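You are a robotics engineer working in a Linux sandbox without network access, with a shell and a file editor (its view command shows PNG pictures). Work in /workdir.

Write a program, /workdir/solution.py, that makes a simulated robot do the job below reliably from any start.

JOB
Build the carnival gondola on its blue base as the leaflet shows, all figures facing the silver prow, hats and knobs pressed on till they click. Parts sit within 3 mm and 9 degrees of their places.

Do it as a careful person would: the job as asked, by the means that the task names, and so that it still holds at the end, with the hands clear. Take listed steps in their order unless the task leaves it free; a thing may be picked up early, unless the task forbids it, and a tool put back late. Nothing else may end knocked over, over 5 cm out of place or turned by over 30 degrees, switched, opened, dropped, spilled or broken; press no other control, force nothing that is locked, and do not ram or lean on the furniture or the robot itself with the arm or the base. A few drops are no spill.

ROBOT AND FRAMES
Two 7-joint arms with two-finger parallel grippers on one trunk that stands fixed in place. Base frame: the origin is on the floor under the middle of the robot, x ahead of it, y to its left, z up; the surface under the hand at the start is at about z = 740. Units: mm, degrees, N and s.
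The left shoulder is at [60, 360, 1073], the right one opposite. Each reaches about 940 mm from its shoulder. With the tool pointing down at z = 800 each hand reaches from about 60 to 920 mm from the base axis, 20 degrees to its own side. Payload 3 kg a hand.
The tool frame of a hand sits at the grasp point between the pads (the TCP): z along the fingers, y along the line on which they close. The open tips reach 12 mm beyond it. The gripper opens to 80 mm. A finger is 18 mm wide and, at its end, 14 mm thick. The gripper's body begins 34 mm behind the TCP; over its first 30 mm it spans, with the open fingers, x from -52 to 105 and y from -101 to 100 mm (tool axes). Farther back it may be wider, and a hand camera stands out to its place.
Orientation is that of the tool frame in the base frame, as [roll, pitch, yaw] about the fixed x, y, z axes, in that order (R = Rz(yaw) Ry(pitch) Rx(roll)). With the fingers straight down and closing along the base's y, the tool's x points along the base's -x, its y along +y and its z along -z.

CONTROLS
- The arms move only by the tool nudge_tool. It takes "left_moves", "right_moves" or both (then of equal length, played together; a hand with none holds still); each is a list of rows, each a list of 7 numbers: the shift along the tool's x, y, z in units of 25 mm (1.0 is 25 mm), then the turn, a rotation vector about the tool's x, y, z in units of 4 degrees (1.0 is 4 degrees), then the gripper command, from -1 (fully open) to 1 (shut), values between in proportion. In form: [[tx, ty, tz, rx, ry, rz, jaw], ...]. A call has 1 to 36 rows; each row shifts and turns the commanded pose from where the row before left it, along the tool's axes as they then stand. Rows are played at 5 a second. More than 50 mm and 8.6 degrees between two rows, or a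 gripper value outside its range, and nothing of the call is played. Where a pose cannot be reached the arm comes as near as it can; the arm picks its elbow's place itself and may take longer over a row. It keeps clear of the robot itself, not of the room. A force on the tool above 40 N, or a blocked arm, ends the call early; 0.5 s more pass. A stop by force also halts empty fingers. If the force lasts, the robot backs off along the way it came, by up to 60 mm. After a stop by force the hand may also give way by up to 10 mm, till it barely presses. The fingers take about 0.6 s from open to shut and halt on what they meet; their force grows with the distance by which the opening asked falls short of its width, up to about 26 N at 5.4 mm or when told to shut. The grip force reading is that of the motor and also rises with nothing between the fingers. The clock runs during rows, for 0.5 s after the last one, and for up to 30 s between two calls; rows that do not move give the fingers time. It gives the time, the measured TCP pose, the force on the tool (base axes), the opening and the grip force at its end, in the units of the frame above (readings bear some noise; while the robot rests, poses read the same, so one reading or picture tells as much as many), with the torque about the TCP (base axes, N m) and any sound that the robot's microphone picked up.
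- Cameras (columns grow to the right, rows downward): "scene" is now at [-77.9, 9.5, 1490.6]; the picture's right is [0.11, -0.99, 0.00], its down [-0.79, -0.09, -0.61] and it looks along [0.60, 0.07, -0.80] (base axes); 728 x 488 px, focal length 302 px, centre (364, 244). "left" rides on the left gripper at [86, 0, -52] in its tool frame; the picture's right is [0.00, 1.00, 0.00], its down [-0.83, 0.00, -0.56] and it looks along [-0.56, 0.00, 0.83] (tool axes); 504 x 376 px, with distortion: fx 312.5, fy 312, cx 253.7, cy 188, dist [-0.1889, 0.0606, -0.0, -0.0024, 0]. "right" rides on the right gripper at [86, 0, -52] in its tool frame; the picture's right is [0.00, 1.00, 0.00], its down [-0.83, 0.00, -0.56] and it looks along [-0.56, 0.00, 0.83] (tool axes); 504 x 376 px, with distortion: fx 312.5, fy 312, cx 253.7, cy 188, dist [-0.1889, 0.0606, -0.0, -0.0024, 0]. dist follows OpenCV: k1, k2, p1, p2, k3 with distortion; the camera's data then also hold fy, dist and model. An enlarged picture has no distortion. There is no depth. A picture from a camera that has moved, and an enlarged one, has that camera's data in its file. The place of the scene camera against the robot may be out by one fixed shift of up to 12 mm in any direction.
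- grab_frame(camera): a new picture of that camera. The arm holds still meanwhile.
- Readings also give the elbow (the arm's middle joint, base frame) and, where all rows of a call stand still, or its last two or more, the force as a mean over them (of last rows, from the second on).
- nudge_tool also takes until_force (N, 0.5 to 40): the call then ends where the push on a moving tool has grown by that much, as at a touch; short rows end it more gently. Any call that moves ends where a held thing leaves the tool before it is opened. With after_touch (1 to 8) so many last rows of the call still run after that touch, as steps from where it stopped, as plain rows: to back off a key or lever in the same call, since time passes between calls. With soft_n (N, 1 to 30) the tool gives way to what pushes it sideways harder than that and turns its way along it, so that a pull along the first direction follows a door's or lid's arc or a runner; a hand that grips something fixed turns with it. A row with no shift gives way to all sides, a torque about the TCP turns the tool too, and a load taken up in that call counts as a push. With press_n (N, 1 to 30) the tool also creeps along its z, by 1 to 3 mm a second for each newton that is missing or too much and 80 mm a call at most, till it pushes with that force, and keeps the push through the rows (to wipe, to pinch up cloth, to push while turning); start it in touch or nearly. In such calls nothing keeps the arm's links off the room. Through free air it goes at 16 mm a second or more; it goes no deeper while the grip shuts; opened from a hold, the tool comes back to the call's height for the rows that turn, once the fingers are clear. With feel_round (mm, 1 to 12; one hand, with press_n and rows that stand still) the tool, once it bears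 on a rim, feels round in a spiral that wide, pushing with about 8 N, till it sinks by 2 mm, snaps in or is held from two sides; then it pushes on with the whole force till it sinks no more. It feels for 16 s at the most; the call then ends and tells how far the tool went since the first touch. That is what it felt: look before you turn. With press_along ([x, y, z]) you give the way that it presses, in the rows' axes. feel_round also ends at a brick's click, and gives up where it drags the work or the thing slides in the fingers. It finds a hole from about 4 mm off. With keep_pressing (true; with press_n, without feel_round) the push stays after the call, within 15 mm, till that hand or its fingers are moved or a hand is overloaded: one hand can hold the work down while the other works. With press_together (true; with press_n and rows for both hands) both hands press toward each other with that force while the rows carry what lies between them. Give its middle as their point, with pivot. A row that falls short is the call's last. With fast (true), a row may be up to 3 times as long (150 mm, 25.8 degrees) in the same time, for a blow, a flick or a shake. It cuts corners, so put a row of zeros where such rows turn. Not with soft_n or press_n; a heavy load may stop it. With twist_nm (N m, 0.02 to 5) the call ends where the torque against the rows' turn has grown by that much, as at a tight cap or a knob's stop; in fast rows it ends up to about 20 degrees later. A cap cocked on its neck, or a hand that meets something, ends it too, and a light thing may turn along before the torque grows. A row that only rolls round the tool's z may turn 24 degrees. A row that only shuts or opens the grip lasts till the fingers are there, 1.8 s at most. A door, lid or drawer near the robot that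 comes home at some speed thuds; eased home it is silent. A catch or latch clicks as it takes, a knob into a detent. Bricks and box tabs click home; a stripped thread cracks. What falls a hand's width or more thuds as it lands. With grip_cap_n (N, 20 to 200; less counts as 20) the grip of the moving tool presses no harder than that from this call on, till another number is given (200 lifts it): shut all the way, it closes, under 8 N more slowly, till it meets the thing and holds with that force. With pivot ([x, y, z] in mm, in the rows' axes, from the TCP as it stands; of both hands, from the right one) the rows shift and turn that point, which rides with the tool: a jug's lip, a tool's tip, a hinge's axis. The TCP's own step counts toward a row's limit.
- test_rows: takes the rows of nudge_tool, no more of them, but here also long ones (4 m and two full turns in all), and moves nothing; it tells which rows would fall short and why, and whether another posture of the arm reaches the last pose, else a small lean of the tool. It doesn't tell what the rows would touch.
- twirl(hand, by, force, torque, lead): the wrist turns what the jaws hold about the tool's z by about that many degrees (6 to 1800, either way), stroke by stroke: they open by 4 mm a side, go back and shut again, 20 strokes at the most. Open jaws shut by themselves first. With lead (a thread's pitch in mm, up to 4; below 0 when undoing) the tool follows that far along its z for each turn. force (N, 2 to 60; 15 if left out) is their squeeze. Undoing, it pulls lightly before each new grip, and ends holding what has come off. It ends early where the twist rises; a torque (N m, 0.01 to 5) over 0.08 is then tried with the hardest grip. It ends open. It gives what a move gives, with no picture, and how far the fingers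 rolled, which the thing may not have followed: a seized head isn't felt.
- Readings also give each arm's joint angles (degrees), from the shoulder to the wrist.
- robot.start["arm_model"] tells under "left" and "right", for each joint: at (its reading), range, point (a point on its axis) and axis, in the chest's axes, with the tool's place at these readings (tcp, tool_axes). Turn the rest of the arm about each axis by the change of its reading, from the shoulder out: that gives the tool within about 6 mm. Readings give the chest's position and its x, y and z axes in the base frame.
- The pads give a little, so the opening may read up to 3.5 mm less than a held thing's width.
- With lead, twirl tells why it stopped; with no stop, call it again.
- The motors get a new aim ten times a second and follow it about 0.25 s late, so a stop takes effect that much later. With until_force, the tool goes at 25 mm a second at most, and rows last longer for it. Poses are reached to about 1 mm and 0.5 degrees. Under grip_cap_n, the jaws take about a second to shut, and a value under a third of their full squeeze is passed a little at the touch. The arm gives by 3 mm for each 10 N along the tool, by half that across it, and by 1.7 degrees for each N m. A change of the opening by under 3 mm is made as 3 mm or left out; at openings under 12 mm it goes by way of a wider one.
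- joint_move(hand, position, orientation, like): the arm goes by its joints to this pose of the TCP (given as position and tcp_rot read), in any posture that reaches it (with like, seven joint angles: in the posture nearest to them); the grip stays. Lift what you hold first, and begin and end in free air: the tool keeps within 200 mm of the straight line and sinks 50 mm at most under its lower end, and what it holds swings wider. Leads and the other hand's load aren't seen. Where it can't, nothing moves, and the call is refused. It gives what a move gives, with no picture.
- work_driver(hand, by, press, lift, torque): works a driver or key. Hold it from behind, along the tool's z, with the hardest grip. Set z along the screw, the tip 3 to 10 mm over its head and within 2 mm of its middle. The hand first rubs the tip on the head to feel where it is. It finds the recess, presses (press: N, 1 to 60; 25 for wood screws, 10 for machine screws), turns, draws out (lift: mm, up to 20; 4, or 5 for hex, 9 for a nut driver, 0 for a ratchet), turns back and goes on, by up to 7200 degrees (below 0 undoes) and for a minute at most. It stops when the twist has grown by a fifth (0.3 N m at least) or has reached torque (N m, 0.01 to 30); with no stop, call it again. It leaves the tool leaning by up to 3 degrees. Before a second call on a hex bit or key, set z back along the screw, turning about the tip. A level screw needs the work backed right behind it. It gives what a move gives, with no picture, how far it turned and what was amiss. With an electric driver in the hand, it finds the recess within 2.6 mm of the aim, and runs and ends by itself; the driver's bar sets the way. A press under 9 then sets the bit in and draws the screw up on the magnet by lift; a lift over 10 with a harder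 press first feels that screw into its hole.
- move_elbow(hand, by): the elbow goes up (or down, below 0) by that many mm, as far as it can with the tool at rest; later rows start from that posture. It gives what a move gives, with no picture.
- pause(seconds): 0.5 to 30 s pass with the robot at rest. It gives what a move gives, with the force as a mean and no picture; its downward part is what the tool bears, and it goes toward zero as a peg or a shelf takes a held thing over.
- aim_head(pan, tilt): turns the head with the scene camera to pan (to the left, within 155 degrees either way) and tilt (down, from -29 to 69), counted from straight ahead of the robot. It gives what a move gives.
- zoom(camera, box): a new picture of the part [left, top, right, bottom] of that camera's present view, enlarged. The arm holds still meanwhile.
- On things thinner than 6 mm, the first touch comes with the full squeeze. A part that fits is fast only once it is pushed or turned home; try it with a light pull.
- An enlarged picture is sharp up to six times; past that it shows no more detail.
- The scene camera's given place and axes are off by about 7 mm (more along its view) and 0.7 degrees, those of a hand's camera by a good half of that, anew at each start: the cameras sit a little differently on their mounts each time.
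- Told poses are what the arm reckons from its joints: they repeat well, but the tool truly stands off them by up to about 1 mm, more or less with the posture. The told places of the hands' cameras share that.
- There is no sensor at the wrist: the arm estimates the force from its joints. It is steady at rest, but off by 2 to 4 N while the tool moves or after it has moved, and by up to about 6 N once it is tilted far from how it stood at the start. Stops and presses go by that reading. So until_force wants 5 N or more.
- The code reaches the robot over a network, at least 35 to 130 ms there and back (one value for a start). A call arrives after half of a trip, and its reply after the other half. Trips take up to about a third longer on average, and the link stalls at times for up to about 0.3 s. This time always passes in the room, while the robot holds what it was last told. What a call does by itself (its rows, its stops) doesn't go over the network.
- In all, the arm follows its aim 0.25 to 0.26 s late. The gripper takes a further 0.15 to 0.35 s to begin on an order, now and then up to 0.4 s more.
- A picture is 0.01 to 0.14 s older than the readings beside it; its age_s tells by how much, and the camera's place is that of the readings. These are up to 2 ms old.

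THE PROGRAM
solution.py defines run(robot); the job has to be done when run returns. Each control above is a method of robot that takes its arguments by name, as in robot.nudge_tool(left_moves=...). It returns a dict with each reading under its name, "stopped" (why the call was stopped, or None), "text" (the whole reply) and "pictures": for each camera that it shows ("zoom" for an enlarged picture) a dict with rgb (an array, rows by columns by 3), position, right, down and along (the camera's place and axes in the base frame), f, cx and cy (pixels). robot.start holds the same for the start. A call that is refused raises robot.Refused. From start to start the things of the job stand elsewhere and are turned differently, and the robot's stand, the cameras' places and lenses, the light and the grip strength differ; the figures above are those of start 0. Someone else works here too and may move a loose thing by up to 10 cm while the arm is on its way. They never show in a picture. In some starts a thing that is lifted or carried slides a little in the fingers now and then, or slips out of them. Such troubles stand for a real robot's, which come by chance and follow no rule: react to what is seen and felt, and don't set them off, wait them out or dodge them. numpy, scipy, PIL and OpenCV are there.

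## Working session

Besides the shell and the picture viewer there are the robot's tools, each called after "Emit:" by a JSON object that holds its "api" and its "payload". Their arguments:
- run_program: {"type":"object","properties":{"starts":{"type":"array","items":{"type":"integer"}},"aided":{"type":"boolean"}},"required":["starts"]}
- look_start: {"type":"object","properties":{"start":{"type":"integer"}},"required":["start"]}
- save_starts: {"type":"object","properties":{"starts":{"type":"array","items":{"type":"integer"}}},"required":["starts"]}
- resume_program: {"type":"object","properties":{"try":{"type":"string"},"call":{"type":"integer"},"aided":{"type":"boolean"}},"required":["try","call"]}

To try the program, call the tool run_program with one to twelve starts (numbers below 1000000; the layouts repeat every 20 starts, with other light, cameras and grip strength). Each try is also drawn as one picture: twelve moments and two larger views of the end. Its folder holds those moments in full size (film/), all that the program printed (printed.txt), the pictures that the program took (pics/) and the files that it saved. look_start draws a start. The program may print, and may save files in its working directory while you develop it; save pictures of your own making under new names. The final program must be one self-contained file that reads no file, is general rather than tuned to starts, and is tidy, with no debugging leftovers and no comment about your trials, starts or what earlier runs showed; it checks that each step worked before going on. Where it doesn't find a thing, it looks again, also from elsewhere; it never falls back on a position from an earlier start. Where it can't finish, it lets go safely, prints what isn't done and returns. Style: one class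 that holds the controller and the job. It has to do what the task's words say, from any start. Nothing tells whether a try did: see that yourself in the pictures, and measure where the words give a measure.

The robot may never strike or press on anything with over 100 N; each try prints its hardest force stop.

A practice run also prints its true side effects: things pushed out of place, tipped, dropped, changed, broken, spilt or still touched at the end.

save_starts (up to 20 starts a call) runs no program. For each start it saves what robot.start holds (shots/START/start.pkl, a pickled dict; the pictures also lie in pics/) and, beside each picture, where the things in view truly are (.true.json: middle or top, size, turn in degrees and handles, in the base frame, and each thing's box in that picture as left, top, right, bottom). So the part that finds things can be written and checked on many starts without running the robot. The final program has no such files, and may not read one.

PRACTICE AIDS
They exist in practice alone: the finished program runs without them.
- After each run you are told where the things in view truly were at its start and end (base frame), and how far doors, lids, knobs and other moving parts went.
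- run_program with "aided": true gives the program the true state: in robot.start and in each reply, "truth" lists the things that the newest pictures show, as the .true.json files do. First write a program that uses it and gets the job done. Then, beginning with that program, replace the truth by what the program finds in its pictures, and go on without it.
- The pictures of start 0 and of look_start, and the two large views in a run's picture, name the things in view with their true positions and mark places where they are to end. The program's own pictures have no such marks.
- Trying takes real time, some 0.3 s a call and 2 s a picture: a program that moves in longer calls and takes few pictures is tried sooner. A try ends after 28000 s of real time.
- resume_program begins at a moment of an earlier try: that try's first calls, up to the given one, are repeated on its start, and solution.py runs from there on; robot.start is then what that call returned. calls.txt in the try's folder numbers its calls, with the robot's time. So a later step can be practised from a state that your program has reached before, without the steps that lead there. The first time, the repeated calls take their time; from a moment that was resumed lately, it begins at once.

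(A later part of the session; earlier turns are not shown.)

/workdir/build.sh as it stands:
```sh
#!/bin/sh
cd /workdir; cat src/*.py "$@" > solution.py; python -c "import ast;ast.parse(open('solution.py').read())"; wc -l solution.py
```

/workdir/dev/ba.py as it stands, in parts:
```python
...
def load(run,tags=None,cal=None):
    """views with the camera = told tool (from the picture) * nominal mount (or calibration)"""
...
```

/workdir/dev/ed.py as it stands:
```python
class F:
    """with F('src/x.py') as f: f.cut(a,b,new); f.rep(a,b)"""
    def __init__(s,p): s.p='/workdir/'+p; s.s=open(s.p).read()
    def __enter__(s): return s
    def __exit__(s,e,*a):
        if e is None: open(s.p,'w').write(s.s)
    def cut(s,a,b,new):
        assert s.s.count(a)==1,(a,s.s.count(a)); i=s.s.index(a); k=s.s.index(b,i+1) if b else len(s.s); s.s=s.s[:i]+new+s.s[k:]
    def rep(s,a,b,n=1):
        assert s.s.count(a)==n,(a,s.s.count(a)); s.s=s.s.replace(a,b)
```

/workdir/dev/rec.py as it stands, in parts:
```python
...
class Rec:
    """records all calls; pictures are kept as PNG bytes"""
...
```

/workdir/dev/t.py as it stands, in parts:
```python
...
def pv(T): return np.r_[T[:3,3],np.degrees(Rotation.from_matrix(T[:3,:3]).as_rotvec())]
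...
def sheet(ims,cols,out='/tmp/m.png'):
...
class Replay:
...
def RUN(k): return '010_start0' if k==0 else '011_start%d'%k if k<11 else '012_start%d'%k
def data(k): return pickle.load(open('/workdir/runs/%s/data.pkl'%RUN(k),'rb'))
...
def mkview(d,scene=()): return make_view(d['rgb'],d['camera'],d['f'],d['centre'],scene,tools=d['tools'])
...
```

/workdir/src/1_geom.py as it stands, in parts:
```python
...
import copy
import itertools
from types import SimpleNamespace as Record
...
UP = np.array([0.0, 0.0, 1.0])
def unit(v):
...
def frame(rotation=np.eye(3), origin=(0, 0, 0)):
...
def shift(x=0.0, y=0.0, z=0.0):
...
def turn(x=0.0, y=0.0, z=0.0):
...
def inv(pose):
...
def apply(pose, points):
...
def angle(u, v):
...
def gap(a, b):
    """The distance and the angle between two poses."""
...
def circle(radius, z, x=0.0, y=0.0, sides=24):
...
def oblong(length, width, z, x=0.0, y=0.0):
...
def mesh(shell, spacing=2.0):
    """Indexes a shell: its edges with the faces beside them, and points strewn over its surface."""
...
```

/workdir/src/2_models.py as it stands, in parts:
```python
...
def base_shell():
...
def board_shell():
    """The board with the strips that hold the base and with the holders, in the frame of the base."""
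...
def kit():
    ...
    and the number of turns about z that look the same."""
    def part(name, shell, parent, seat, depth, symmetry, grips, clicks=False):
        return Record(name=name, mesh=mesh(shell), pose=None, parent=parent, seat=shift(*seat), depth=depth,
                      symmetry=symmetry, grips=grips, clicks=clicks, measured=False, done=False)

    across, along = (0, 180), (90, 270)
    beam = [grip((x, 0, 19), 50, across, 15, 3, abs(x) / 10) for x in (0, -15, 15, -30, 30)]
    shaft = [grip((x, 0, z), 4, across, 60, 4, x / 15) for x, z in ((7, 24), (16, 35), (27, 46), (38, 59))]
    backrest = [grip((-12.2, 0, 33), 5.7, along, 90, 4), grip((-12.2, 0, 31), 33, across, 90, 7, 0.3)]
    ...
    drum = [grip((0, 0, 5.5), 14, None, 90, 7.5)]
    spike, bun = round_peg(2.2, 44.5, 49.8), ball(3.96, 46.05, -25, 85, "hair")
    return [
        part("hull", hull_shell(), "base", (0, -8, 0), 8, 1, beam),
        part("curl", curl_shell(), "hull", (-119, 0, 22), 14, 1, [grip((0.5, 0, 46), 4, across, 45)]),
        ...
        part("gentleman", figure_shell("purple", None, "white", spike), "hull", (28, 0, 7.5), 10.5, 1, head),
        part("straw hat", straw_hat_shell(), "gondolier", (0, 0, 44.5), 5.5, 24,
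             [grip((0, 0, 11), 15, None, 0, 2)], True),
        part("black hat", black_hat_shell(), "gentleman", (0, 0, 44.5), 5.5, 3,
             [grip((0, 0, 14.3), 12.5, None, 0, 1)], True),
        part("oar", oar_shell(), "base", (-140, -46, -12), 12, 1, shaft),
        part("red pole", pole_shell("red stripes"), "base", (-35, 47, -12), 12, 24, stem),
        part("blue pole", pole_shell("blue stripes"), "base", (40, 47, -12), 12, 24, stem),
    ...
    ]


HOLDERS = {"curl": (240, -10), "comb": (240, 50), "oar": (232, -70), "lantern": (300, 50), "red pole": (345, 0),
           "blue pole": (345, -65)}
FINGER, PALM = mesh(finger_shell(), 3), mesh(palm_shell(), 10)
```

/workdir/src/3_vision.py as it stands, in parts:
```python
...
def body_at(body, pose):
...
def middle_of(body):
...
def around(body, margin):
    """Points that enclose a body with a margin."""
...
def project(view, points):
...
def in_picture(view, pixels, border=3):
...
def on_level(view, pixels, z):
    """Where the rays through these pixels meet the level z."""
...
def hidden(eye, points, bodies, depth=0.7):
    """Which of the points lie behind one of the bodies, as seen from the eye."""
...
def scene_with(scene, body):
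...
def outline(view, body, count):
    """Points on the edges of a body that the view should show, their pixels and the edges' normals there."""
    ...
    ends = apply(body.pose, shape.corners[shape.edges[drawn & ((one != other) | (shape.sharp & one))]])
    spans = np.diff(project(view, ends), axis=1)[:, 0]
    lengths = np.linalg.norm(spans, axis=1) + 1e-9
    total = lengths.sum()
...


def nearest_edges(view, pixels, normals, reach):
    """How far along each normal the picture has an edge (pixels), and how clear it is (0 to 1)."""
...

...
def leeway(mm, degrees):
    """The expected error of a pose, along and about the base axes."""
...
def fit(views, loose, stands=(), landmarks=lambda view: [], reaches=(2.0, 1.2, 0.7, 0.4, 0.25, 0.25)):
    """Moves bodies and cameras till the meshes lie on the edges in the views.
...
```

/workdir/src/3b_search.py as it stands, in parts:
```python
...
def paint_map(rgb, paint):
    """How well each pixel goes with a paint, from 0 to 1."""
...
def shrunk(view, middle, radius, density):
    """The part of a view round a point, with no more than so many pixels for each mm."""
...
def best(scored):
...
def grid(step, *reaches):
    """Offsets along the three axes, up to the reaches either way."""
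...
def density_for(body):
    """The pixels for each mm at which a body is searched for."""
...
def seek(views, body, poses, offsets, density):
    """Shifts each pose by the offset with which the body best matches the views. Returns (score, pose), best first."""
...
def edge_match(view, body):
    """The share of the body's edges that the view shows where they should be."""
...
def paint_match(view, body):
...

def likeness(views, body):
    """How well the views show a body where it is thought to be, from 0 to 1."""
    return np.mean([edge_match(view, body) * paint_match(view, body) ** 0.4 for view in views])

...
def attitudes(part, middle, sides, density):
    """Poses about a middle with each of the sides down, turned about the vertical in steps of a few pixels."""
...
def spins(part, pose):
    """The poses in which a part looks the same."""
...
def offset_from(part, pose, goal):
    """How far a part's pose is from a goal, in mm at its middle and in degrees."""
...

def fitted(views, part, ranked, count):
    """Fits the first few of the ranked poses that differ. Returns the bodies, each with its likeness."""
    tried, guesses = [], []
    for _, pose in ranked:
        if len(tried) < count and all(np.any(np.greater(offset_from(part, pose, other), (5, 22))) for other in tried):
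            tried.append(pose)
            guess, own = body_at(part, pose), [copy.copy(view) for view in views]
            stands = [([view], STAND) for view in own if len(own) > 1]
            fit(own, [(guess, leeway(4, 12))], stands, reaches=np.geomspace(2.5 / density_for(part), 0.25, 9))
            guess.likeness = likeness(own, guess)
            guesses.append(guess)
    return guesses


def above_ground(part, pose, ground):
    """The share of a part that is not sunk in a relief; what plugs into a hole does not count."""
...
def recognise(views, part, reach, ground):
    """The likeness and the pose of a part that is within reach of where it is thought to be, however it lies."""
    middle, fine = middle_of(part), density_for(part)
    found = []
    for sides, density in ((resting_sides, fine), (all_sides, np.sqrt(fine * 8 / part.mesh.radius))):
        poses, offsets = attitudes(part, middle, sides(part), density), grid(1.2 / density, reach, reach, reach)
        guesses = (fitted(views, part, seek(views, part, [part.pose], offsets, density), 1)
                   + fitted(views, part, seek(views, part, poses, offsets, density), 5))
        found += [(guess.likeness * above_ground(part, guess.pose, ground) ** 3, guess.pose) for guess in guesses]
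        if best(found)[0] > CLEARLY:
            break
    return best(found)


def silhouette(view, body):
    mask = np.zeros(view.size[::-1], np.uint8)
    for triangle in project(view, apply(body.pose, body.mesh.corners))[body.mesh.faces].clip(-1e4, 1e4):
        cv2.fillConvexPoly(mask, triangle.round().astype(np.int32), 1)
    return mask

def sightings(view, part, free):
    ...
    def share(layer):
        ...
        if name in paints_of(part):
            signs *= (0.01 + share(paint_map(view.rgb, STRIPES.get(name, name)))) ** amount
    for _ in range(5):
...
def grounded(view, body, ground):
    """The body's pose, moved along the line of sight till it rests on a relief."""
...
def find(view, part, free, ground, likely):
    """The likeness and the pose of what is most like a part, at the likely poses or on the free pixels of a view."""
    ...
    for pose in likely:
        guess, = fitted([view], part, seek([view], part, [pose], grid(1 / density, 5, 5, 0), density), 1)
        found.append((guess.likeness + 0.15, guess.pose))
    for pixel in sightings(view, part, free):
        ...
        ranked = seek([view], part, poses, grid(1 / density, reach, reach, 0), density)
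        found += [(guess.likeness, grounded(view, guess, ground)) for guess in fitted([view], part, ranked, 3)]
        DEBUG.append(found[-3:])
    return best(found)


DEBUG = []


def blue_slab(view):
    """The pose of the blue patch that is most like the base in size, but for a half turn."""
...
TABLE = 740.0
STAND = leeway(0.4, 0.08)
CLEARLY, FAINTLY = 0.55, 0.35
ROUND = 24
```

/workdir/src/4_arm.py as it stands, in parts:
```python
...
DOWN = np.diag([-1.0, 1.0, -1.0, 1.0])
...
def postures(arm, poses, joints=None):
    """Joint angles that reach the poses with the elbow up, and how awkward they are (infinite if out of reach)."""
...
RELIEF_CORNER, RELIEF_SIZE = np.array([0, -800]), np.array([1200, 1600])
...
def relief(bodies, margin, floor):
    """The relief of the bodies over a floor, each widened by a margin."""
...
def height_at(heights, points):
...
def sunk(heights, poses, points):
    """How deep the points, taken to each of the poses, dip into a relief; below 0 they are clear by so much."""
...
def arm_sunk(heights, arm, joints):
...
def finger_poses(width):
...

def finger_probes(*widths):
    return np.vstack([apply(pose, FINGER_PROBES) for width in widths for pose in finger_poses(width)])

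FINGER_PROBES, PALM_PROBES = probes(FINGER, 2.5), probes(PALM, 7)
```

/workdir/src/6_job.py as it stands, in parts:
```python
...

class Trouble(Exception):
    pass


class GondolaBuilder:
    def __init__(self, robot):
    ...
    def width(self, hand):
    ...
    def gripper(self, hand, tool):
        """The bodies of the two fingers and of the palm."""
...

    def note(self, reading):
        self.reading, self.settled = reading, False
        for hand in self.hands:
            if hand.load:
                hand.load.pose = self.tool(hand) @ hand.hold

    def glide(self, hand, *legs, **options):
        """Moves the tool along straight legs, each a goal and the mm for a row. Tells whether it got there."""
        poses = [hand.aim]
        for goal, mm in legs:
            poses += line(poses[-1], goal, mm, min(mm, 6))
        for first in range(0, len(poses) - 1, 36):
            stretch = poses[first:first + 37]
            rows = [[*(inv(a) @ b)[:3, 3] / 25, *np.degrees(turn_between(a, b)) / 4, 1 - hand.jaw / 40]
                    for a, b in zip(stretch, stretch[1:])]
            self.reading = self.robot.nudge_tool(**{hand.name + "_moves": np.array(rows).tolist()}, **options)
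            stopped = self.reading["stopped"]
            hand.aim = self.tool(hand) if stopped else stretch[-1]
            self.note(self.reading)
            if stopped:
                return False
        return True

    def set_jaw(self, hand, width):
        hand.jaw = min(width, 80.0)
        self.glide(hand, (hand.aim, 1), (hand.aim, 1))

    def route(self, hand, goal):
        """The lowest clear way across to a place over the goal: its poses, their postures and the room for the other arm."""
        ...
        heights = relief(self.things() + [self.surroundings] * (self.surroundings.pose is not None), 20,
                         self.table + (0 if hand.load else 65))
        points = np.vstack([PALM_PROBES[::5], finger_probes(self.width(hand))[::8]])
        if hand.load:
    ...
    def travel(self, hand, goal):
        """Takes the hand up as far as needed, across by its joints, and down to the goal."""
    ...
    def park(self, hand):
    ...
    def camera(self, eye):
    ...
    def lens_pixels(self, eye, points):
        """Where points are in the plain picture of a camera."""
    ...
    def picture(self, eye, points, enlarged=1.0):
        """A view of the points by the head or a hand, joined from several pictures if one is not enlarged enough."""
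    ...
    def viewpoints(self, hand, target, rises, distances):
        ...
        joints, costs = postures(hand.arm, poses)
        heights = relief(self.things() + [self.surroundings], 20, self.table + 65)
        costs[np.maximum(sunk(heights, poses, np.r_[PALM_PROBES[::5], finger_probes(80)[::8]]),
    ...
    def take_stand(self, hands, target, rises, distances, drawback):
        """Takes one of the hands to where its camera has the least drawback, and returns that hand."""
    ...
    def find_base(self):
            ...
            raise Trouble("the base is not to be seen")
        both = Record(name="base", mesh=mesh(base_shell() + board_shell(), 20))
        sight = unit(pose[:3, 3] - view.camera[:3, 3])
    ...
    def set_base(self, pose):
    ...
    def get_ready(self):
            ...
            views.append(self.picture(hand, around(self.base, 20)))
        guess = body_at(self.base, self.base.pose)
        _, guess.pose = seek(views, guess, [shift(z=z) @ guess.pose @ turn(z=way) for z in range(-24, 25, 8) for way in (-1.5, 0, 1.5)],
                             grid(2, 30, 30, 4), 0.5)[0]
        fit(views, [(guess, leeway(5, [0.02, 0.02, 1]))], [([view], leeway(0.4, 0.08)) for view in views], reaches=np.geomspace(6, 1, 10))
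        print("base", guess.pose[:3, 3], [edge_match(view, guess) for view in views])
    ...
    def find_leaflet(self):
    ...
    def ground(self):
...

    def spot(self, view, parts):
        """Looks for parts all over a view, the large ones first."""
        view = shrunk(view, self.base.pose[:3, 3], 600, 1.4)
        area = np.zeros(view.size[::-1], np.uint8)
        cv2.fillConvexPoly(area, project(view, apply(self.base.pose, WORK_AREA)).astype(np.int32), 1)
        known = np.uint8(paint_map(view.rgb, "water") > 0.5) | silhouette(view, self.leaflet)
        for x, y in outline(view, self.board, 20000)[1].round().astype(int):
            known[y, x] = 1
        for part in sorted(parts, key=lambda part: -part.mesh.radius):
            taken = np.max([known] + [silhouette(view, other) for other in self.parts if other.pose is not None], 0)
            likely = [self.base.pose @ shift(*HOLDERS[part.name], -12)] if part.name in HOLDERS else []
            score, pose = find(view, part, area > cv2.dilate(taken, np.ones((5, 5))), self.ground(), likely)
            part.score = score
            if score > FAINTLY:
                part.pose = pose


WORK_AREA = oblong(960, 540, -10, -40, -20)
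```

View /tmp/m.png

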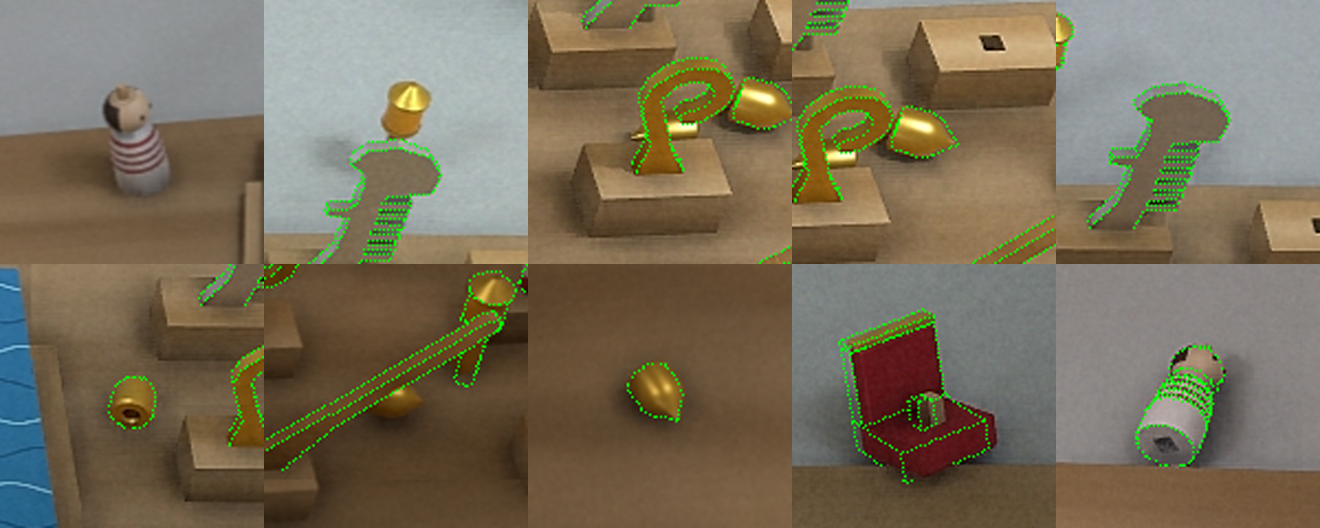

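```bash
cd /workdir && python - <<'E'
exec(open('/workdir/dev/ed.py').read())
with F('src/3_vision.py') as f:
    f.cut('    spans = np.diff(project(view, ends)','def nearest_edges','''    spans = ends[:, 1] - ends[:, 0]
    lengths = np.linalg.norm(np.cross(spans, unit(ends.mean(1) - eye)), axis=1) + 1e-9
    pixel = max(np.linalg.norm(middle_of(body) - eye) - shape.radius / 2, 80) / view.f
    marks = np.arange(pixel / 2, lengths.sum(), max(2 * pixel, lengths.sum() / 20000))
    edge = np.searchsorted(np.cumsum(lengths), marks)
    points = ends[edge, 1] - spans[edge] * ((np.cumsum(lengths)[edge] - marks) / lengths[edge])[:, None]
    keep = np.flatnonzero(in_picture(view, project(view, points)))
    keep = keep[np.linspace(0, len(keep) - 1, min(count, len(keep))).astype(int)]
    keep = keep[~hidden(eye, points[keep], scene_with(view.scene, body))]
    pixels = project(view, points[keep])
    tangents = unit(project(view, points[keep] + unit(spans[edge[keep]])) - pixels)
    return points[keep], pixels, tangents[:, ::-1] * [1, -1]


''')
with F('src/2_models.py') as f:
    f.rep('''symmetry=symmetry, grips=grips, clicks=clicks, measured=False, done=False)''','''symmetry=symmetry, grips=grips, clicks=clicks, usual=usual, measured=False, done=False)''')
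    f.rep("grips, clicks=False):","grips, clicks=False, usual=0.7):")
    f.rep("8, 1, beam)","8, 1, beam, usual=0.52)"); f.rep("12, 24, stem)","12, ROUND, stem, usual=0.57)",2)
    f.rep("5.5, 24,","5.5, ROUND,",3)
    f.rep("[grip((0, 0, 11), 15, None, 0, 2)]","[grip((0, 0, 11), 15, None, 0, 3.5)]")
    f.rep("[grip((0, 0, 14.3), 12.5, None, 0, 1)]","brim")
    f.rep("    spike, bun =","    brim = [grip(apply(turn(z=way), (3.3, 0, 9)), 25, (way + 90, way + 270), 0, 3) for way in (0, 120, 240)]\n    spike, bun =")
    f.rep("HOLDERS = {","ROUND = 24\nHOLDERS = {")
with F('src/3b_search.py') as f:
    f.rep("CLEARLY, FAINTLY = 0.55, 0.35\nROUND = 24\n","CLEARLY, FAIRLY, FAINTLY = 0.8, 0.6, 0.42\n")
    f.rep("STAND = leeway(0.4, 0.08)","STAND = leeway(0.6, 0.1)")
    f.rep('''thought to be, from 0 to 1."""
    return np.mean([edge_match(view, body) * paint_match(view, body) ** 0.4 for view in views])''','''thought to be; 1 is what is usual for it."""
    body = body_at(part, pose)
    return np.mean([edge_match(view, body) * paint_match(view, body) ** 0.4 for view in views]) / part.usual''')
    f.rep("def likeness(views, body):","def likeness(views, part, pose):")
    f.cut('def fitted','def above_ground','''def fitted(views, part, ranked, count):
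    """Fits the first few of the ranked poses that differ. Returns (likeness, pose) for each."""
    tried, found = [], []
    for _, pose in ranked:
        if len(tried) < count and all(np.any(np.greater(offset_from(part, pose, other), (5, 22))) for other in tried):
            tried.append(pose)
            guess, own = body_at(part, pose), [copy.copy(view) for view in views]
            stands = [([view], STAND) for view in own if len(own) > 1]
            fit(own, [(guess, leeway(4, 12))], stands, reaches=np.geomspace(2.5 / density_for(part), 0.25, 9))
            found.append((likeness(own, part, guess.pose), guess.pose))
    return found


''')
    f.cut('    middle, fine = middle_of(part)','def silhouette','''    middle, fine = middle_of(part), density_for(part)
    found = []

    def try_out(poses, reach, density, count):
        ranked = seek(views, part, poses, grid(1.2 / density, reach, reach, reach), density)
        found.extend((score * above_ground(part, pose, ground) ** 3, pose) for score, pose in fitted(views, part, ranked, count))

    try_out([part.pose], reach, fine, 1)
    for sides, density in ((resting_sides, fine), (all_sides, np.sqrt(fine * 8 / part.mesh.radius))):
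        if best(found)[0] < CLEARLY + 0.1 * (sides is resting_sides):
            try_out(attitudes(part, middle, sides(part), density), reach, density, 5)
    if part.symmetry != ROUND:
        try_out([best(found)[1] @ turn(z=way) for way in range(0, 360 // part.symmetry, 6)], 0.7 / fine, 2 * fine, 3)
    return best(found)


''')
    f.rep('''        guess, = fitted([view], part, seek([view], part, [pose], grid(1 / density, 5, 5, 0), density), 1)
        found.append((guess.likeness + 0.15, guess.pose))''','''        found += fitted([view], part, seek([view], part, [pose], grid(1 / density, 5, 5, 0), density), 1)''')
    f.rep("        if best(found)[0] > CLEARLY:\n            break\n        poses","        if best(found)[0] > (CLEARLY + FAIRLY) / 2:\n            break\n        poses")
    f.rep('''        found += [(guess.likeness, grounded(view, guess, ground)) for guess in fitted([view], part, ranked, 3)]
        DEBUG.append(found[-3:])
''','''        found += [(score, grounded(view, body_at(part, pose), ground)) for score, pose in fitted([view], part, ranked, 3)]
''')
    f.rep("DEBUG = []\n\n\n","")
    f.rep("signs *= (0.01 + share(","signs *= (0.02 + share(")
with F('src/6_job.py') as f:
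    f.rep("class Trouble(Exception):\n    pass\n\n\n","")
    f.s=f.s.replace("Trouble(","RuntimeError(")
    f.rep("20,\n                         self.table + (0 if hand.load else 65))","20, self.table + 52)")
    f.rep("20, self.table + 65)","20, self.table + 52)")
    f.rep('''    def glide(self, hand, *legs, **options):''','''    def glide(self, hand, *legs, **options):''')
    f.rep('''            self.note(self.reading)
            if stopped:
                return False''','''            self.note(self.reading)
            if stopped:
                return False''')
    f.cut('    def note(self','    def glide','''    def note(self, reading):
        self.reading, self.settled = reading, False
        for hand in self.hands:
            part = hand.load
            if part:
                part.pose = self.tool(hand) @ hand.hold
                if self.width(hand) < 1.5:
                    hand.load = None
                    self.forget(part)
                    raise RuntimeError(f"the {part.name} slipped out of the fingers")

    def forget(self, part):
        if part.pose is not None:
            self.last_seen = middle_of(part)
        part.pose, part.measured, part.done = None, False, False

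''')
    f.rep("        guess = body_at(self.base, self.base.pose)\n",'        guess = Record(name="base", mesh=BASE_ON_BOARD, pose=self.base.pose)\n        self.board.pose = None\n')
    f.rep('mesh=mesh(base_shell() + board_shell(), 20))','mesh=BASE_ON_BOARD)')
    f.rep("[([view], leeway(0.4, 0.08)) for view in views]","[([view], STAND) for view in views]")
    f.cut('    def spot(self',None,'''    def spot(self, view, parts):
        """Looks all over a view for those of the parts whose places are not known, the large ones first."""
        view = shrunk(view, on_level(view, view.size / 2, self.table), 600, 1.4)
        x, y, _ = apply(inv(self.base.pose), on_level(view, np.indices(view.size).T, self.table + 15)).T
        area = ((x > -520) & (x < 440) & (y > -290) & (y < 250)).T
        plain = np.uint8(paint_map(view.rgb, "water") > 0.5)
        plain[tuple(outline(view, self.board, 20000)[1].round().astype(int).T[::-1])] = 1
        for part in sorted(parts, key=lambda part: -part.mesh.radius):
            if part.pose is None:
                known = [body for body in view.scene if body.mesh in (FINGER, PALM)] + self.things(self.base, self.board)
                taken = cv2.dilate(np.max([plain] + [silhouette(view, body) for body in known], 0), np.ones((5, 5)))
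                likely = [self.base.pose @ shift(*HOLDERS[part.name], -12)] if part.name in HOLDERS else []
                view.scene = known + [self.base, self.board]
                score, pose = find(view, part, area > taken, self.ground(), likely)
                print("   spot", part.name, round(score, 2))
                part.score = score
                if score > FAINTLY:
                    part.pose = pose

    def blocked(self, eye, points, *left_out):
        """The share of the points that things on the table or a loaded hand hide from the eye."""
        grippers = [body for hand in self.hands if hand.load for body in self.gripper(hand, self.tool(hand))]
        return hidden(eye, points, self.things(*left_out) + grippers).mean()

    def inspect(self, parts):
        """Measures parts from two or three sides with the cameras on the hands."""
        def drawback(part, eye):
            middle = middle_of(part)
            points = apply(part.pose, part.mesh.skin[part.mesh.skin[:, 2] > part.depth][:32]) + circle(5, 3, sides=32)
            sameness = sum(max(0, 1 - angle(eye - middle, view.camera[:3, 3] - middle) / 50) for view in part.views)
            return 5 * self.blocked(eye, points, part) + 4 * sameness

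        def in_sight(hand, part):
            eye, pixels = self.camera(hand)[:3, 3], self.lens_pixels(hand, around(part, 12))
            return (np.linalg.norm(middle_of(part) - eye) < 380 and drawback(part, eye) < 1
                    and np.all((pixels > 0) & (pixels < np.array(hand.lens["rgb"].shape[1::-1]) * [1, 0.68])))

        for part in parts:
            part.views = []
        for part in sorted(parts, key=lambda part: -part.mesh.radius):
            for count in (2, 3):
                while len(part.views) < count:
                    hand = self.take_stand(self.hands, middle_of(part), (45, 62), (280,), lambda eye: drawback(part, eye))
                    for other in parts:
                        if other is part or (len(other.views) < 2 and in_sight(hand, other)):
                            other.views.append(self.picture(hand, around(other, 14), 1.8))
                score, pose = recognise(part.views, part, 20, self.ground())
                print("   inspect", part.name, count, round(score, 2), pv(pose))
                if score > CLEARLY:
                    break
            part.pose, part.measured = pose, True
            if score < FAIRLY:
                self.forget(part)

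    def overviews(self):
        """Views of the table, first from the head, then from the hands, beginning where a part was last seen."""
        for hand in self.hands:
            self.park(hand)
        if self.leaflet.pose is None:
            self.find_leaflet()
        yield self.picture(self.head, apply(self.base.pose, [(x, y, z) for x in (-520, 440) for y, z in ((-280, -27), (230, 20))]), 4.5)
        spots = apply(self.base.pose, [(x, y, -16) for x in (-360, -140, 80, 300) for y in (-140, 60)])
        for target in sorted(spots, key=lambda spot: np.linalg.norm(spot - self.last_seen)):
            hand = self.take_stand(self.hands, target, (65, 80), (340,), lambda eye: angle(eye - target, UP) / 20)
            yield self.picture(hand, target + oblong(280, 280, 0), 1.8)

    def locate(self, parts):
        """Measures the parts, searching the table for those that are not where they were thought to be."""
        overviews = self.overviews()
        while True:
            self.inspect([part for part in parts if part.pose is not None and not part.measured])
            view = None if all(part.measured for part in parts) else next(overviews, None)
            if not view:
                return
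            self.spot(view, parts)

    # choosing a grip

    def reliefs(self, *left_out):
        things = self.things(*left_out) + [self.surroundings]
        return {margin: relief(things, margin, self.table) for margin in (2, 4, 7, 12, 20)}

    def access(self, hand, tools, grips, reliefs, inner=None):
        """For tool poses with their grips: (cost, tool pose, opening, grip) where the hand has room there.

        With inner, the reliefs without the part that is to be gripped, the tool may be set higher."""
        joints, awkward = postures(hand.arm, tools)
        awkward[arm_sunk(reliefs[20], hand.arm, joints) > -12] = np.inf
        for k in np.flatnonzero(np.isfinite(awkward)):
            tool, grip, options = tools[k], grips[k], []
            for cramp, spare, margin, palm_margin in ((0, 20, 7, 12), (0.3, 13, 4, 12), (0.8, 26, 2, 7), (1, 8, 2, 4)):
                opening = grip.width + spare
                rise = max(0, 1.0 + sunk(reliefs[margin], [tool], finger_probes(opening))[0],
                           1.0 + sunk((inner or reliefs)[2], [tool], finger_probes(grip.width))[0],
                           palm_margin / 2 + 2 + sunk(reliefs[palm_margin], [tool], PALM_PROBES)[0])
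                if rise <= (grip.slack if inner else 0):
                    cost = awkward[k] + cramp + rise / 10 + (angle(tool[:3, 2], -UP) / 40) ** 2
                    options.append((cost, shift(z=rise) @ tool, opening, grip))
                    break
            yield from options

    def plan(self, part, goals):
        """The best way for one hand to take a part to one of the goals without a change of grip, or None."""
        up = part.pose[2, :3]
        level = np.degrees(np.arctan2(up[1], up[0])) * (abs(up[2]) < 0.996)
        holds = [(part.pose @ shift(*grip.point) @ turn(z=way) @ DOWN @ turn(y=lean) @ shift(z=-2.6), grip)
                 for grip in part.grips for way in grip.ways or level + np.arange(0, 360, 15)
                 for lean in np.arange(-grip.lean, grip.lean + 1, 7.5)]
        holds = [(tool, grip) for tool, grip in holds if handy(tool, 25) and handy(goals[0] @ inv(part.pose) @ tool, 12)]
        if not holds:
            return None
        outer, inner = self.reliefs(), self.reliefs(part)
        picks = [(cost + grip.cost + 3 * abs(tool[2, 1]), hand, tool, opening, grip)
                 for hand in self.hands for cost, tool, opening, grip in self.access(hand, *zip(*holds), outer, inner)]
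        chosen = None
        for cost, hand, tool, opening, grip in sorted(picks, key=lambda pick: pick[0]):
            hold = inv(tool) @ part.pose
            tools = goals @ inv(hold)
            if chosen and cost + (angle(tools[0, :3, 2], -UP) / 40) ** 2 > chosen.cost - 0.05:
                continue
            for more, end, release, _ in self.access(hand, tools, [grip] * len(tools), inner):
                if not chosen or cost + more < chosen.cost:
                    chosen = Record(cost=cost + more, hand=hand, part=part, hold=hold, grip=grip, opening=opening,
                                    release=release, goal=end @ hold)
        return chosen

    def free_places(self, part):
        """Places on the board with room round them, the roomiest first."""
        top = self.base.pose[2, 3] - 16
        heights = relief(self.things(part), 0, self.table)
        room = cv2.distanceTransform(np.uint8(heights < top + 1), cv2.DIST_L2, 3)
        places = apply(self.base.pose, grid(20, 340, 100, 0) + [0, -90, -16])
        worth = np.minimum(height_at(room, places) - part.mesh.radius, 110) - np.linalg.norm(places - [560, 0, top], axis=1) / 10
        chosen = []
        for place in places[np.argsort(-worth)]:
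            if len(chosen) < 2 and all(np.linalg.norm(place - other) > 200 for other in chosen):
                chosen.append(place)
        return chosen

    def plan_regrip(self, part):
        """A way to set a part down from where it can be gripped better: upright if it can be, else turned about."""
        def laid(pose, place):
            turned = frame(pose[:3, :3]) @ shift(*-part.mesh.middle)
            height = -apply(turned, part.mesh.corners)[:, 2].min()
            return np.array([shift(*place + height * UP) @ turn(z=way) @ turned for way in range(0, 360, 30)])

        places, start = self.free_places(part), part.pose
        upright = np.vstack([laid(np.eye(4), place) for place in places])
        stands = part.name not in HOLDERS
        plan = stands and self.plan(part, upright)
        if plan:
            return plan
        options = []
        for pose in np.vstack([laid(start, place) for place in places]):
            part.pose = pose
            onward = self.plan(part, self.goals(part)) or (stands and self.plan(part, upright))
            part.pose = start
            if onward:
                options.append((onward.cost, pose))
        plans = (self.plan(part, pose[None]) for _, pose in sorted(options, key=lambda option: option[0]))
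        return next(filter(None, plans), None)

    # handling

    def goals(self, part):
        return np.array(spins(part, part.parent.pose @ part.seat))

    def lift(self, hand, *legs):
        """Raises the hand to heights above where it is, each with the mm for a row."""
        if not self.glide(hand, *((shift(z=height) @ hand.aim, mm) for height, mm in legs)):
            raise RuntimeError(self.reading["stopped"])

    def pick(self, plan):
        hand, part = plan.hand, plan.part
        grasp = part.pose @ inv(plan.hold)
        height = max(apply(part.pose, part.mesh.corners)[:, 2].max() + 22 - grasp[2, 3], 30)
        self.set_jaw(hand, plan.opening)
        self.travel(hand, shift(z=height) @ grasp)
        view, before = self.picture(hand, around(part, 5)), body_at(part, part.pose)
        fit([view, *part.views], [(part, leeway(2, 2))], [([old], leeway(1, 0.2)) for old in part.views],
            reaches=np.geomspace(2.5, 0.25, 8))
        print("   pregrasp", round(likeness([view], part, part.pose), 2), middle_of(part) - middle_of(before), offset_from(part, part.pose, before.pose))
        SHOW([view], [part], "pre")
        part.measured = False
        if likeness([view], part, part.pose) < FAINTLY:
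            raise RuntimeError(f"the {part.name} is not where it was")
        part.pose = nearest_spin(part, part.pose, before.pose)
        grasp = part.pose @ inv(plan.hold)
        if not self.glide(hand, (shift(z=height - 8) @ grasp, 4), (shift(z=4) @ grasp, 4), (grasp, 1.4), until_force=10):
            if gap(hand.aim, grasp)[0] > 3:
                raise RuntimeError(f"the fingers met something beside the {part.name}")
            self.lift(hand, (1, 1))
        self.set_jaw(hand, 0)
        print("   grip", self.width(hand), pv(inv(grasp) @ self.tool(hand)))
        if not max(plan.grip.width - 5, 1.5) < self.width(hand) < plan.grip.width + 2.5:
            self.set_jaw(hand, plan.opening)
            raise RuntimeError(f"the fingers missed the {part.name}")
        hand.load, hand.hold = part, inv(self.tool(hand)) @ part.pose
        self.lift(hand, (18, 3), (height + 10, 10))

    def watch(self, hand, part, goal):
        """Takes the other hand to where it sees a held part and its seat from another side. Returns the eyes."""
        mouth = apply(goal, part.depth * UP)
        foot = part.mesh.skin[part.mesh.skin[:, 2] < 30][:30]
        points = np.vstack([apply(shift(z=part.depth + 8) @ goal, foot), apply(part.pose, foot), mouth + circle(6, 2)])
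        sight = unit(self.camera(hand)[:3, 3] - mouth)

        def drawback(eye):
            return 4 * self.blocked(eye, points) + 3 * (unit(eye - mouth) @ sight) ** 2

        try:
            self.set_jaw(hand.other, 80)
            return [hand, self.take_stand([hand.other], mouth + 10 * UP, (22, 30, 40), (240, 310), drawback)]
        except (RuntimeError, self.robot.Refused) as trouble:
            print("   no observer", trouble)
            if not hand.load:
                raise
            return [hand]

    def size_up(self, eyes, part, parent, slack):
        """Measures a part and its parent in the same pictures. Returns the part's likeness."""
        hand = eyes[0]
        mouth = apply(parent.pose @ part.seat, np.r_[circle(20, -15), circle(20, part.depth + 5)])
        tips = apply(self.tool(hand), oblong(24, self.width(hand) + 30, 0))
        points = np.vstack([around(part, 6 + part.mesh.radius / 8), mouth])
        views = [self.picture(eye, points if eye is hand else np.r_[points, tips], 1.0 if eye is hand else 1.8) for eye in eyes]
        tool, stands = views[0].tools[hand.name], [([view], leeway(1.2, 0.15)) for view in views[1:]]

        def fingers(view):
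            return views[0].grippers[hand.name][:2]

        if stands:
            fit(views[1:], [], stands, lambda view: fingers(view) + [parent], np.geomspace(3, 0.8, 4))
        density = 1.5 * density_for(part)
        poses = [tool @ turn(y=swing) @ inv(tool) @ part.pose for swing in np.linspace(-3, 3, 13) * slack]
        ranked = seek(views, part, poses, grid(1 / density, slack, 1, slack) @ tool[:3, :3].T, density)
        before = part.pose
        score, pose = best(fitted(views, part, ranked, 2) + fitted(views, part, [(0, part.pose)], 1))
        part.pose = nearest_spin(part, pose, before)
        sway = 3 if part.clicks else [0.25, 0.25, 0.6]
        fit(views, [(part, leeway(2, 3)), (parent, leeway(2, sway))], stands, fingers, np.geomspace(2.5, 0.2, 9))
        if hand.load:
            hand.hold = inv(tool) @ part.pose
        score = likeness(views, part, part.pose)
        print("   size_up %.2f" % score, np.array([[edge_match(v, b) for v in views] for b in (part, parent)]).ravel(), "moved", pv(inv(before) @ part.pose),
              "rel", pv(inv(nearest_spin(part, parent.pose @ part.seat, part.pose)) @ part.pose))
        SHOW(views, [part, parent] + fingers(0), "%.2f" % score)
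        return score

    def insert(self, plan):
        hand, part = plan.hand, plan.part
        parent = body_at(part.parent, part.parent.pose)

        def above(height):
            goal = nearest_spin(part, parent.pose @ part.seat, plan.goal)
            return goal @ shift(z=height) @ inv(hand.hold)

        def proud():
            return (inv(parent.pose @ part.seat) @ part.pose)[2, 3]

        self.travel(hand, above(part.depth + 20))
        eyes = self.watch(hand, part, plan.goal)
        for attempt in range(4):
            if self.size_up(eyes, part, parent, 9) < FAINTLY:
                raise RuntimeError(f"the {part.name} does not sit in the fingers as it should")
            self.glide(hand, (above(part.depth + 14), 3), (above(part.depth + 6), 2), until_force=10)
            self.size_up(eyes, part, parent, 4)
            self.glide(hand, (above(part.depth + 3), 1), (above(-3), 1), until_force=9)
            print("   in", round(proud(), 2), pv(inv(above(0)) @ self.tool(hand)), self.reading[hand.name + "_wrist_force"])
            if self.press(hand, part, above, proud) if part.clicks else proud() < 0.4 * part.depth:
                break
            self.glide(hand, (above(part.depth + 16), 3))
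        else:
            raise RuntimeError(f"the {part.name} does not go in")
        self.release(hand, plan.release)
        score = self.size_up(eyes, part, parent, 4)
        mm, degrees = offset_from(part, part.pose, parent.pose @ part.seat)
        part.done = score > FAINTLY and mm < 0.4 * part.depth and degrees < 6
        print("   DONE" if part.done else "   NOT DONE", part.name, round(mm, 2), round(degrees, 1), "t", self.reading["t"])

    def press(self, hand, part, above, proud):
        if proud() > part.depth - 0.7:
            return False
        for force in (12, 20, 28):
            along = hand.aim[:3, :3].T @ -part.pose[:3, 2]
            self.note(self.robot.nudge_tool(**{hand.name + "_moves": [[0] * 6 + [1]] * 6}, press_n=force, press_along=along.tolist()))
            hand.aim = self.tool(hand)
            print("   press", force, round(proud(), 2), pv(inv(above(0)) @ self.tool(hand)), self.reading[hand.name + "_wrist_force"])
            if "click" in self.reading["text"]:
                return True
        return proud() < 1

    def release(self, hand, opening):
        hand.load = None
        self.set_jaw(hand, opening)
        self.lift(hand, (10, 2.5), (28, 6))

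    def set_down(self, hand, goal, opening):
        tool = goal @ inv(hand.hold)
        self.travel(hand, shift(z=20) @ tool)
        self.glide(hand, (shift(z=6) @ tool, 3), (shift(z=-2) @ tool, 1), until_force=6)
        self.release(hand, opening)

    def add(self, part):
        """Takes a part to its seat, or to where it can be gripped for that."""
        self.locate([part])
        if not part.measured:
            raise RuntimeError(f"the {part.name} is not to be seen")
        direct = self.plan(part, self.goals(part))
        plan = direct or self.plan_regrip(part)
        if not plan:
            part.measured = False
            raise RuntimeError(f"there is no way to grip the {part.name}")
        print("PLAN", part.name, "direct" if direct else "regrip", plan.hand.name, round(plan.cost, 2), plan.opening, plan.release, "tilts",
              [round(angle((pose @ inv(plan.hold))[:3, 2], -UP)) for pose in (part.pose, plan.goal)], "call", self.robot.n)
        self.pick(plan)
        if direct:
            self.insert(plan)
        else:
            self.set_down(plan.hand, plan.goal, plan.release)

    def let_go(self):
        """Sets down what the hands hold."""
        for hand in self.hands:
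            part = hand.load
            if part:
                lowest = apply(part.pose, part.mesh.corners)[:, 2].min()
                self.set_down(hand, shift(*self.free_places(part)[0] - [*middle_of(part)[:2], lowest]) @ part.pose, self.width(hand) + 20)

    def build(self):
        self.get_ready()
        self.last_seen = apply(self.base.pose, [*HOLDERS["lantern"], 0])
        self.locate(self.parts)
        for part in self.parts:
            for _ in range(3):
                if part.parent.done and not part.done:
                    try:
                        self.let_go()
                        self.add(part)
                    except (RuntimeError, self.robot.Refused) as trouble:
                        print("TROUBLE", trouble)
        self.let_go()
        for hand in self.hands:
            self.park(hand)


def handy(tool, roll):
    """Whether a tool points down well enough and closes level to within so many degrees."""
    return tool[2, 2] < -np.cos(np.radians(68)) and abs(tool[2, 1]) < np.sin(np.radians(roll))


def nearest_spin(part, pose, other):
    """Of the poses in which a part looks the same, the one that is least turned from another."""
    between = pose[:3, :3].T @ other[:3, :3]
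    way = np.degrees(np.arctan2(between[1, 0] - between[0, 1], between[0, 0] + between[1, 1]))
    step = 360 / part.symmetry
    return pose @ turn(z=way if part.symmetry == ROUND else step * round(way / step))


BASE_ON_BOARD = mesh(base_shell() + board_shell(), 20)
''')
    f.rep('''    def set_jaw(self, hand, width):
        hand.jaw = min(width, 80.0)
        self.glide(hand, (hand.aim, 1), (hand.aim, 1))
''','''    def set_jaw(self, hand, width):
        if hand.jaw != min(width, 80.0):
            hand.jaw = min(width, 80.0)
            self.glide(hand, (hand.aim, 1), (hand.aim, 1))
''')
E
cat > dev/main.py <<'E'
_N=[0]; os.makedirs('show',exist_ok=True)
def SHOW(views,bodies,label=''):
    ims=[]
    for v in views:
        sc=min(376/v.size[1],700/v.size[0]); im=cv2.resize(np.clip(v.rgb[:,:,::-1]*1.3,0,255).astype(np.uint8),None,fx=sc,fy=sc,interpolation=cv2.INTER_AREA)
        for b,c in zip(bodies,[(0,255,0),(255,255,0),(255,0,255),(255,0,255)]+[(0,255,0)]*20):
            for p in ((outline(v,b,400)[1]+.5)*sc-.5).round().astype(int): im[min(p[1],im.shape[0]-1),min(p[0],im.shape[1]-1)]=c
        ims.append(np.pad(im[::-1,::-1],[(0,377-im.shape[0]),(0,2),(0,0)]))
    im=np.ascontiguousarray(np.hstack(ims)); _N[0]+=1
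    cv2.putText(im,'%d %s %s'%(_N[0],bodies[0].name,label),(3,370),0,.6,(0,255,255),1); cv2.imwrite('show/%03d_%s.png'%(_N[0],bodies[0].name.replace(' ','')),im)
def run(robot):
    sys.stdout=open('log.txt','w',buffering=1); cv2.setNumThreads(1)
    j=GondolaBuilder(Rec(robot))
    try: j.build()
    except Exception: traceback.print_exc(file=sys.stdout)
    print('END not done:',[p.name for p in j.parts if not p.done],'t',j.reading['t'],'cpu %.0f'%time.process_time())
    sys.stdout=sys.__stdout__; print(' '*3000)
E
cat >> dev/t.py <<'E'
def SHOW(*a): pass
E
cat > dev/ev_plan.py <<'E'
exec(open('/workdir/dev/t.py').read())
from multiprocessing import Pool
cv2.setNumThreads(1)
R=pickle.load(open('/workdir/dev/poses.pkl','rb'))
def scene(k):
    D=data(k); j=GondolaBuilder(Replay(RUN(k))); j.set_base(D['base']); j.table=D['base'][2,3]-26.8
    j.picture=lambda *a:mkview(D['leaf'],[]); j.find_leaflet(); P={p.name:p for p in j.parts}
    for n in HOLDERS: P[n].pose=j.base.pose@shift(*HOLDERS[n],-12)
    P['black hat'].pose=j.base.pose@shift(-345,0,-16)
    for x in R:
        if x[0]==k and x[2] not in('oar','comb'): P['second knob' if x[2]=='first knob' and P['first knob'].pose is not None else x[2]].pose=x[8]
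    return j
def one(k):
    j=scene(k); o='%2d'%k; t0=time.time()
    for p in j.parts:
        if p.pose is None: o+=' ?'+p.name; continue
        pl=j.plan(p,j.goals(p)); n=0
        while not pl and n<3:
            pl=j.plan_regrip(p); n+=1
            if not pl: break
            o+=' [RG %s %.1f %s]'%(p.name,pl.cost,[round(angle((q@inv(pl.hold))[:3,2],-UP)) for q in(p.pose,pl.goal)]); p.pose=pl.goal; pl=j.plan(p,j.goals(p))
        if not pl: o+=' NONE '+p.name
        else:
            tl=[round(angle((q@inv(pl.hold))[:3,2],-UP)) for q in(p.pose,pl.goal)]
            if pl.cost>1 or max(tl)>10: o+=' |%s %s %.1f %d/%d o%d/%d'%(p.name[:6],pl.hand.name[0],pl.cost,*tl,pl.opening-pl.grip.width,pl.release-pl.grip.width)
        p.pose=j.goals(p)[0]
    return o+' t%.0f'%(time.time()-t0)
if __name__=='__main__': print('\n'.join(Pool(2).map(one,list(map(int,sys.argv[1:])) or range(20),1)))
E
cp /tmp/rec_res.pkl dev/poses.pkl; export OMP_NUM_THREADS=1 OPENBLAS_NUM_THREADS=1; time python dev/ev_plan.py; ./build.sh dev/rec.py dev/main.py
```

```text
 0 |seat l 2.6 23/8 o26/20 |lanter r 0.3 15/15 o20/20 NONE straw hat |oar r 4.7 30/30 o20/8 NONE first knob NONE second knob t38
 1 |curl r 0.5 14/15 o20/20 |seat l 2.2 14/7 o26/20 |lady r 0.8 15/15 o20/13 |oar r 4.7 30/30 o20/8 NONE first knob NONE second knob t36
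 2 |lanter r 0.3 15/15 o20/20 |lady l 0.9 15/15 o20/13 |oar r 4.7 30/30 o20/8 NONE first knob NONE second knob t35
 3 NONE seat |lady l 1.1 0/0 o20/26 |oar r 4.7 30/30 o20/8 NONE first knob NONE second knob t37
 4 |curl r 0.4 14/15 o20/20 |lady l 0.9 15/15 o20/13 |oar r 4.2 23/23 o20/8 NONE first knob NONE second knob t35
 5 |lanter r 0.3 15/15 o20/20 [RG gondolier 0.5 [11, 11]] [RG gondolier 3.8 [26, 68]] |lady l 1.2 0/0 o20/26 |oar r 4.7 30/30 o20/8 NONE first knob NONE second knob t47
 6 |straw  l 1.1 0/0 o8/20 |oar r 4.2 23/23 o20/8 NONE first knob NONE second knob t39
 7 |oar r 4.7 30/30 o20/8 NONE first knob NONE second knob t37
 8 |lady r 0.6 15/15 o20/13 |oar r 4.7 30/30 o20/8 NONE first knob NONE second knob t23
 9 NONE lady |oar r 4.7 30/30 o20/8 NONE first knob |second l 1.4 22/23 o20/20 t35
10 |curl r 0.3 14/15 o20/20 |lady r 0.6 15/15 o20/13 |oar r 4.7 30/30 o20/8 NONE first knob NONE second knob t32
11 |lady l 0.9 15/15 o20/13 |oar r 4.7 30/30 o20/8 NONE first knob NONE second knob t34
12 |hull r 0.6 15/15 o20/20 |lady l 0.9 15/15 o20/13 [RG gentleman 0.8 [10, 10]] [RG gentleman 3.8 [25, 67]] |oar r 4.7 30/30 o20/8 NONE first knob NONE second knob t42
13 |oar r 4.2 22/23 o20/8 NONE first knob NONE second knob t34
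14 |curl r 0.4 15/15 o20/20 |seat l 1.2 8/8 o20/20 NONE straw hat |oar r 4.7 30/30 o20/8 NONE first knob NONE second knob t38
15 [RG seat 1.7 [16, 8]] |oar r 4.2 23/23 o20/8 NONE first knob NONE second knob t34
16 |hull l 0.7 15/15 o13/20 |curl l 0.5 15/15 o20/20 |lanter r 1.4 15/15 o26/20 |oar r 4.7 30/30 o20/8 NONE first knob NONE second knob t39
17 |lanter r 0.3 15/15 o20/20 |oar r 4.2 23/23 o20/8 NONE first knob NONE second knob t35
18 |curl r 0.4 15/15 o20/20 |oar r 4.7 30/30 o20/8 NONE first knob NONE second knob t40
19 |lanter r 6.2 60/60 o8/20 |lady l 0.9 15/15 o20/13 |oar r 4.7 30/30 o20/8 NONE first knob NONE second knob t39
1726 solution.py
real	6m14.331s
user	12m0.193s
sys	0m11.170s
```

```bash
cd /workdir && python - <<'E'
exec(open('/workdir/dev/ed.py').read())
with F('src/6_job.py') as f:
    f.rep("[tool], finger_probes(grip.width))","[tool], finger_probes(grip.width + 4))")
    f.rep("chosen.cost - 0.05","chosen.cost - 0.15")
with F('src/2_models.py') as f:
    f.rep("60, 4, x / 15) for x, z in ((7, 24), (16, 35), (27, 46), (38, 59))]","60, 4, x / 40) for x, z in ((7, 24), (27, 49), (38, 61), (49, 73))]")
with F('src/4_arm.py') as f:
    f.cut("def finger_probes","FINGER_PROBES, PALM",'''@functools.lru_cache
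def finger_probes(width):
    return np.vstack([apply(pose, FINGER_PROBES) for pose in finger_poses(width)])


''')
with F('src/1_geom.py') as f: f.rep("import itertools","import functools\nimport itertools")
E
./build.sh dev/rec.py dev/main.py
cat > /tmp/a.py <<'E'
__name__='x'; exec(open('/workdir/dev/ev_plan.py').read())
print(len(FINGER_PROBES),len(PALM_PROBES))
ims=[]
for k,n in ((9,'lady'),(3,'seat'),(0,'straw hat'),(14,'straw hat'),(19,'lantern')):
    j=scene(k); p=[p for p in j.parts if p.name==n][0]; print(k,n,pv(inv(j.base.pose)@p.pose),'up',p.pose[2,:3],'axis',p.pose[:3,2])
    h=relief(j.things()+[j.surroundings],0,j.table); x,y=(middle_of(p)[:2]-RELIEF_CORNER).astype(int)
    im=cv2.applyColorMap(np.clip((h[x-140:x+140,y-140:y+140]-735)*3,0,255).astype(np.uint8),cv2.COLORMAP_TURBO)[::-1,::-1]; ims.append(im)
    ims.append(cv2.resize([c for c in data(k)['close'] if TN[c[0]['name']]==n][0][1][0]['rgb'][::-1,::-1,::-1],(280,210)))
sheet(ims[::2]+ims[1::2],5)
E
python /tmp/a.py
```

```text
1728 solution.py
811 2231
9 lady [-266.59   97.78  -15.36  -11.86 -121.62 -114.31] up [ 0.26  0.97 -0.05] axis [ 1.    0.06 -0.05]
3 seat [-341.1   104.95  -11.46 -101.13  -40.57 -101.43] up [ 1.   -0.01  0.01] axis [ 0.7  -0.72  0.01]
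0 straw hat [-273.53   90.79  -19.4   -31.03  -19.88  -62.61] up [ 0.52 -0.24  0.82] axis [0.57 0.   0.82]
14 straw hat [-317.19  192.61  -26.62    0.21   -0.03  103.36] up [0. 0. 1.] axis [-0. -0.  1.]
19 lantern [ 318.92  -20.19  -15.17    0.52    0.16 -168.8 ] up [-0.01 -0.    1.  ] axis [-0.    0.01  1.  ]
```

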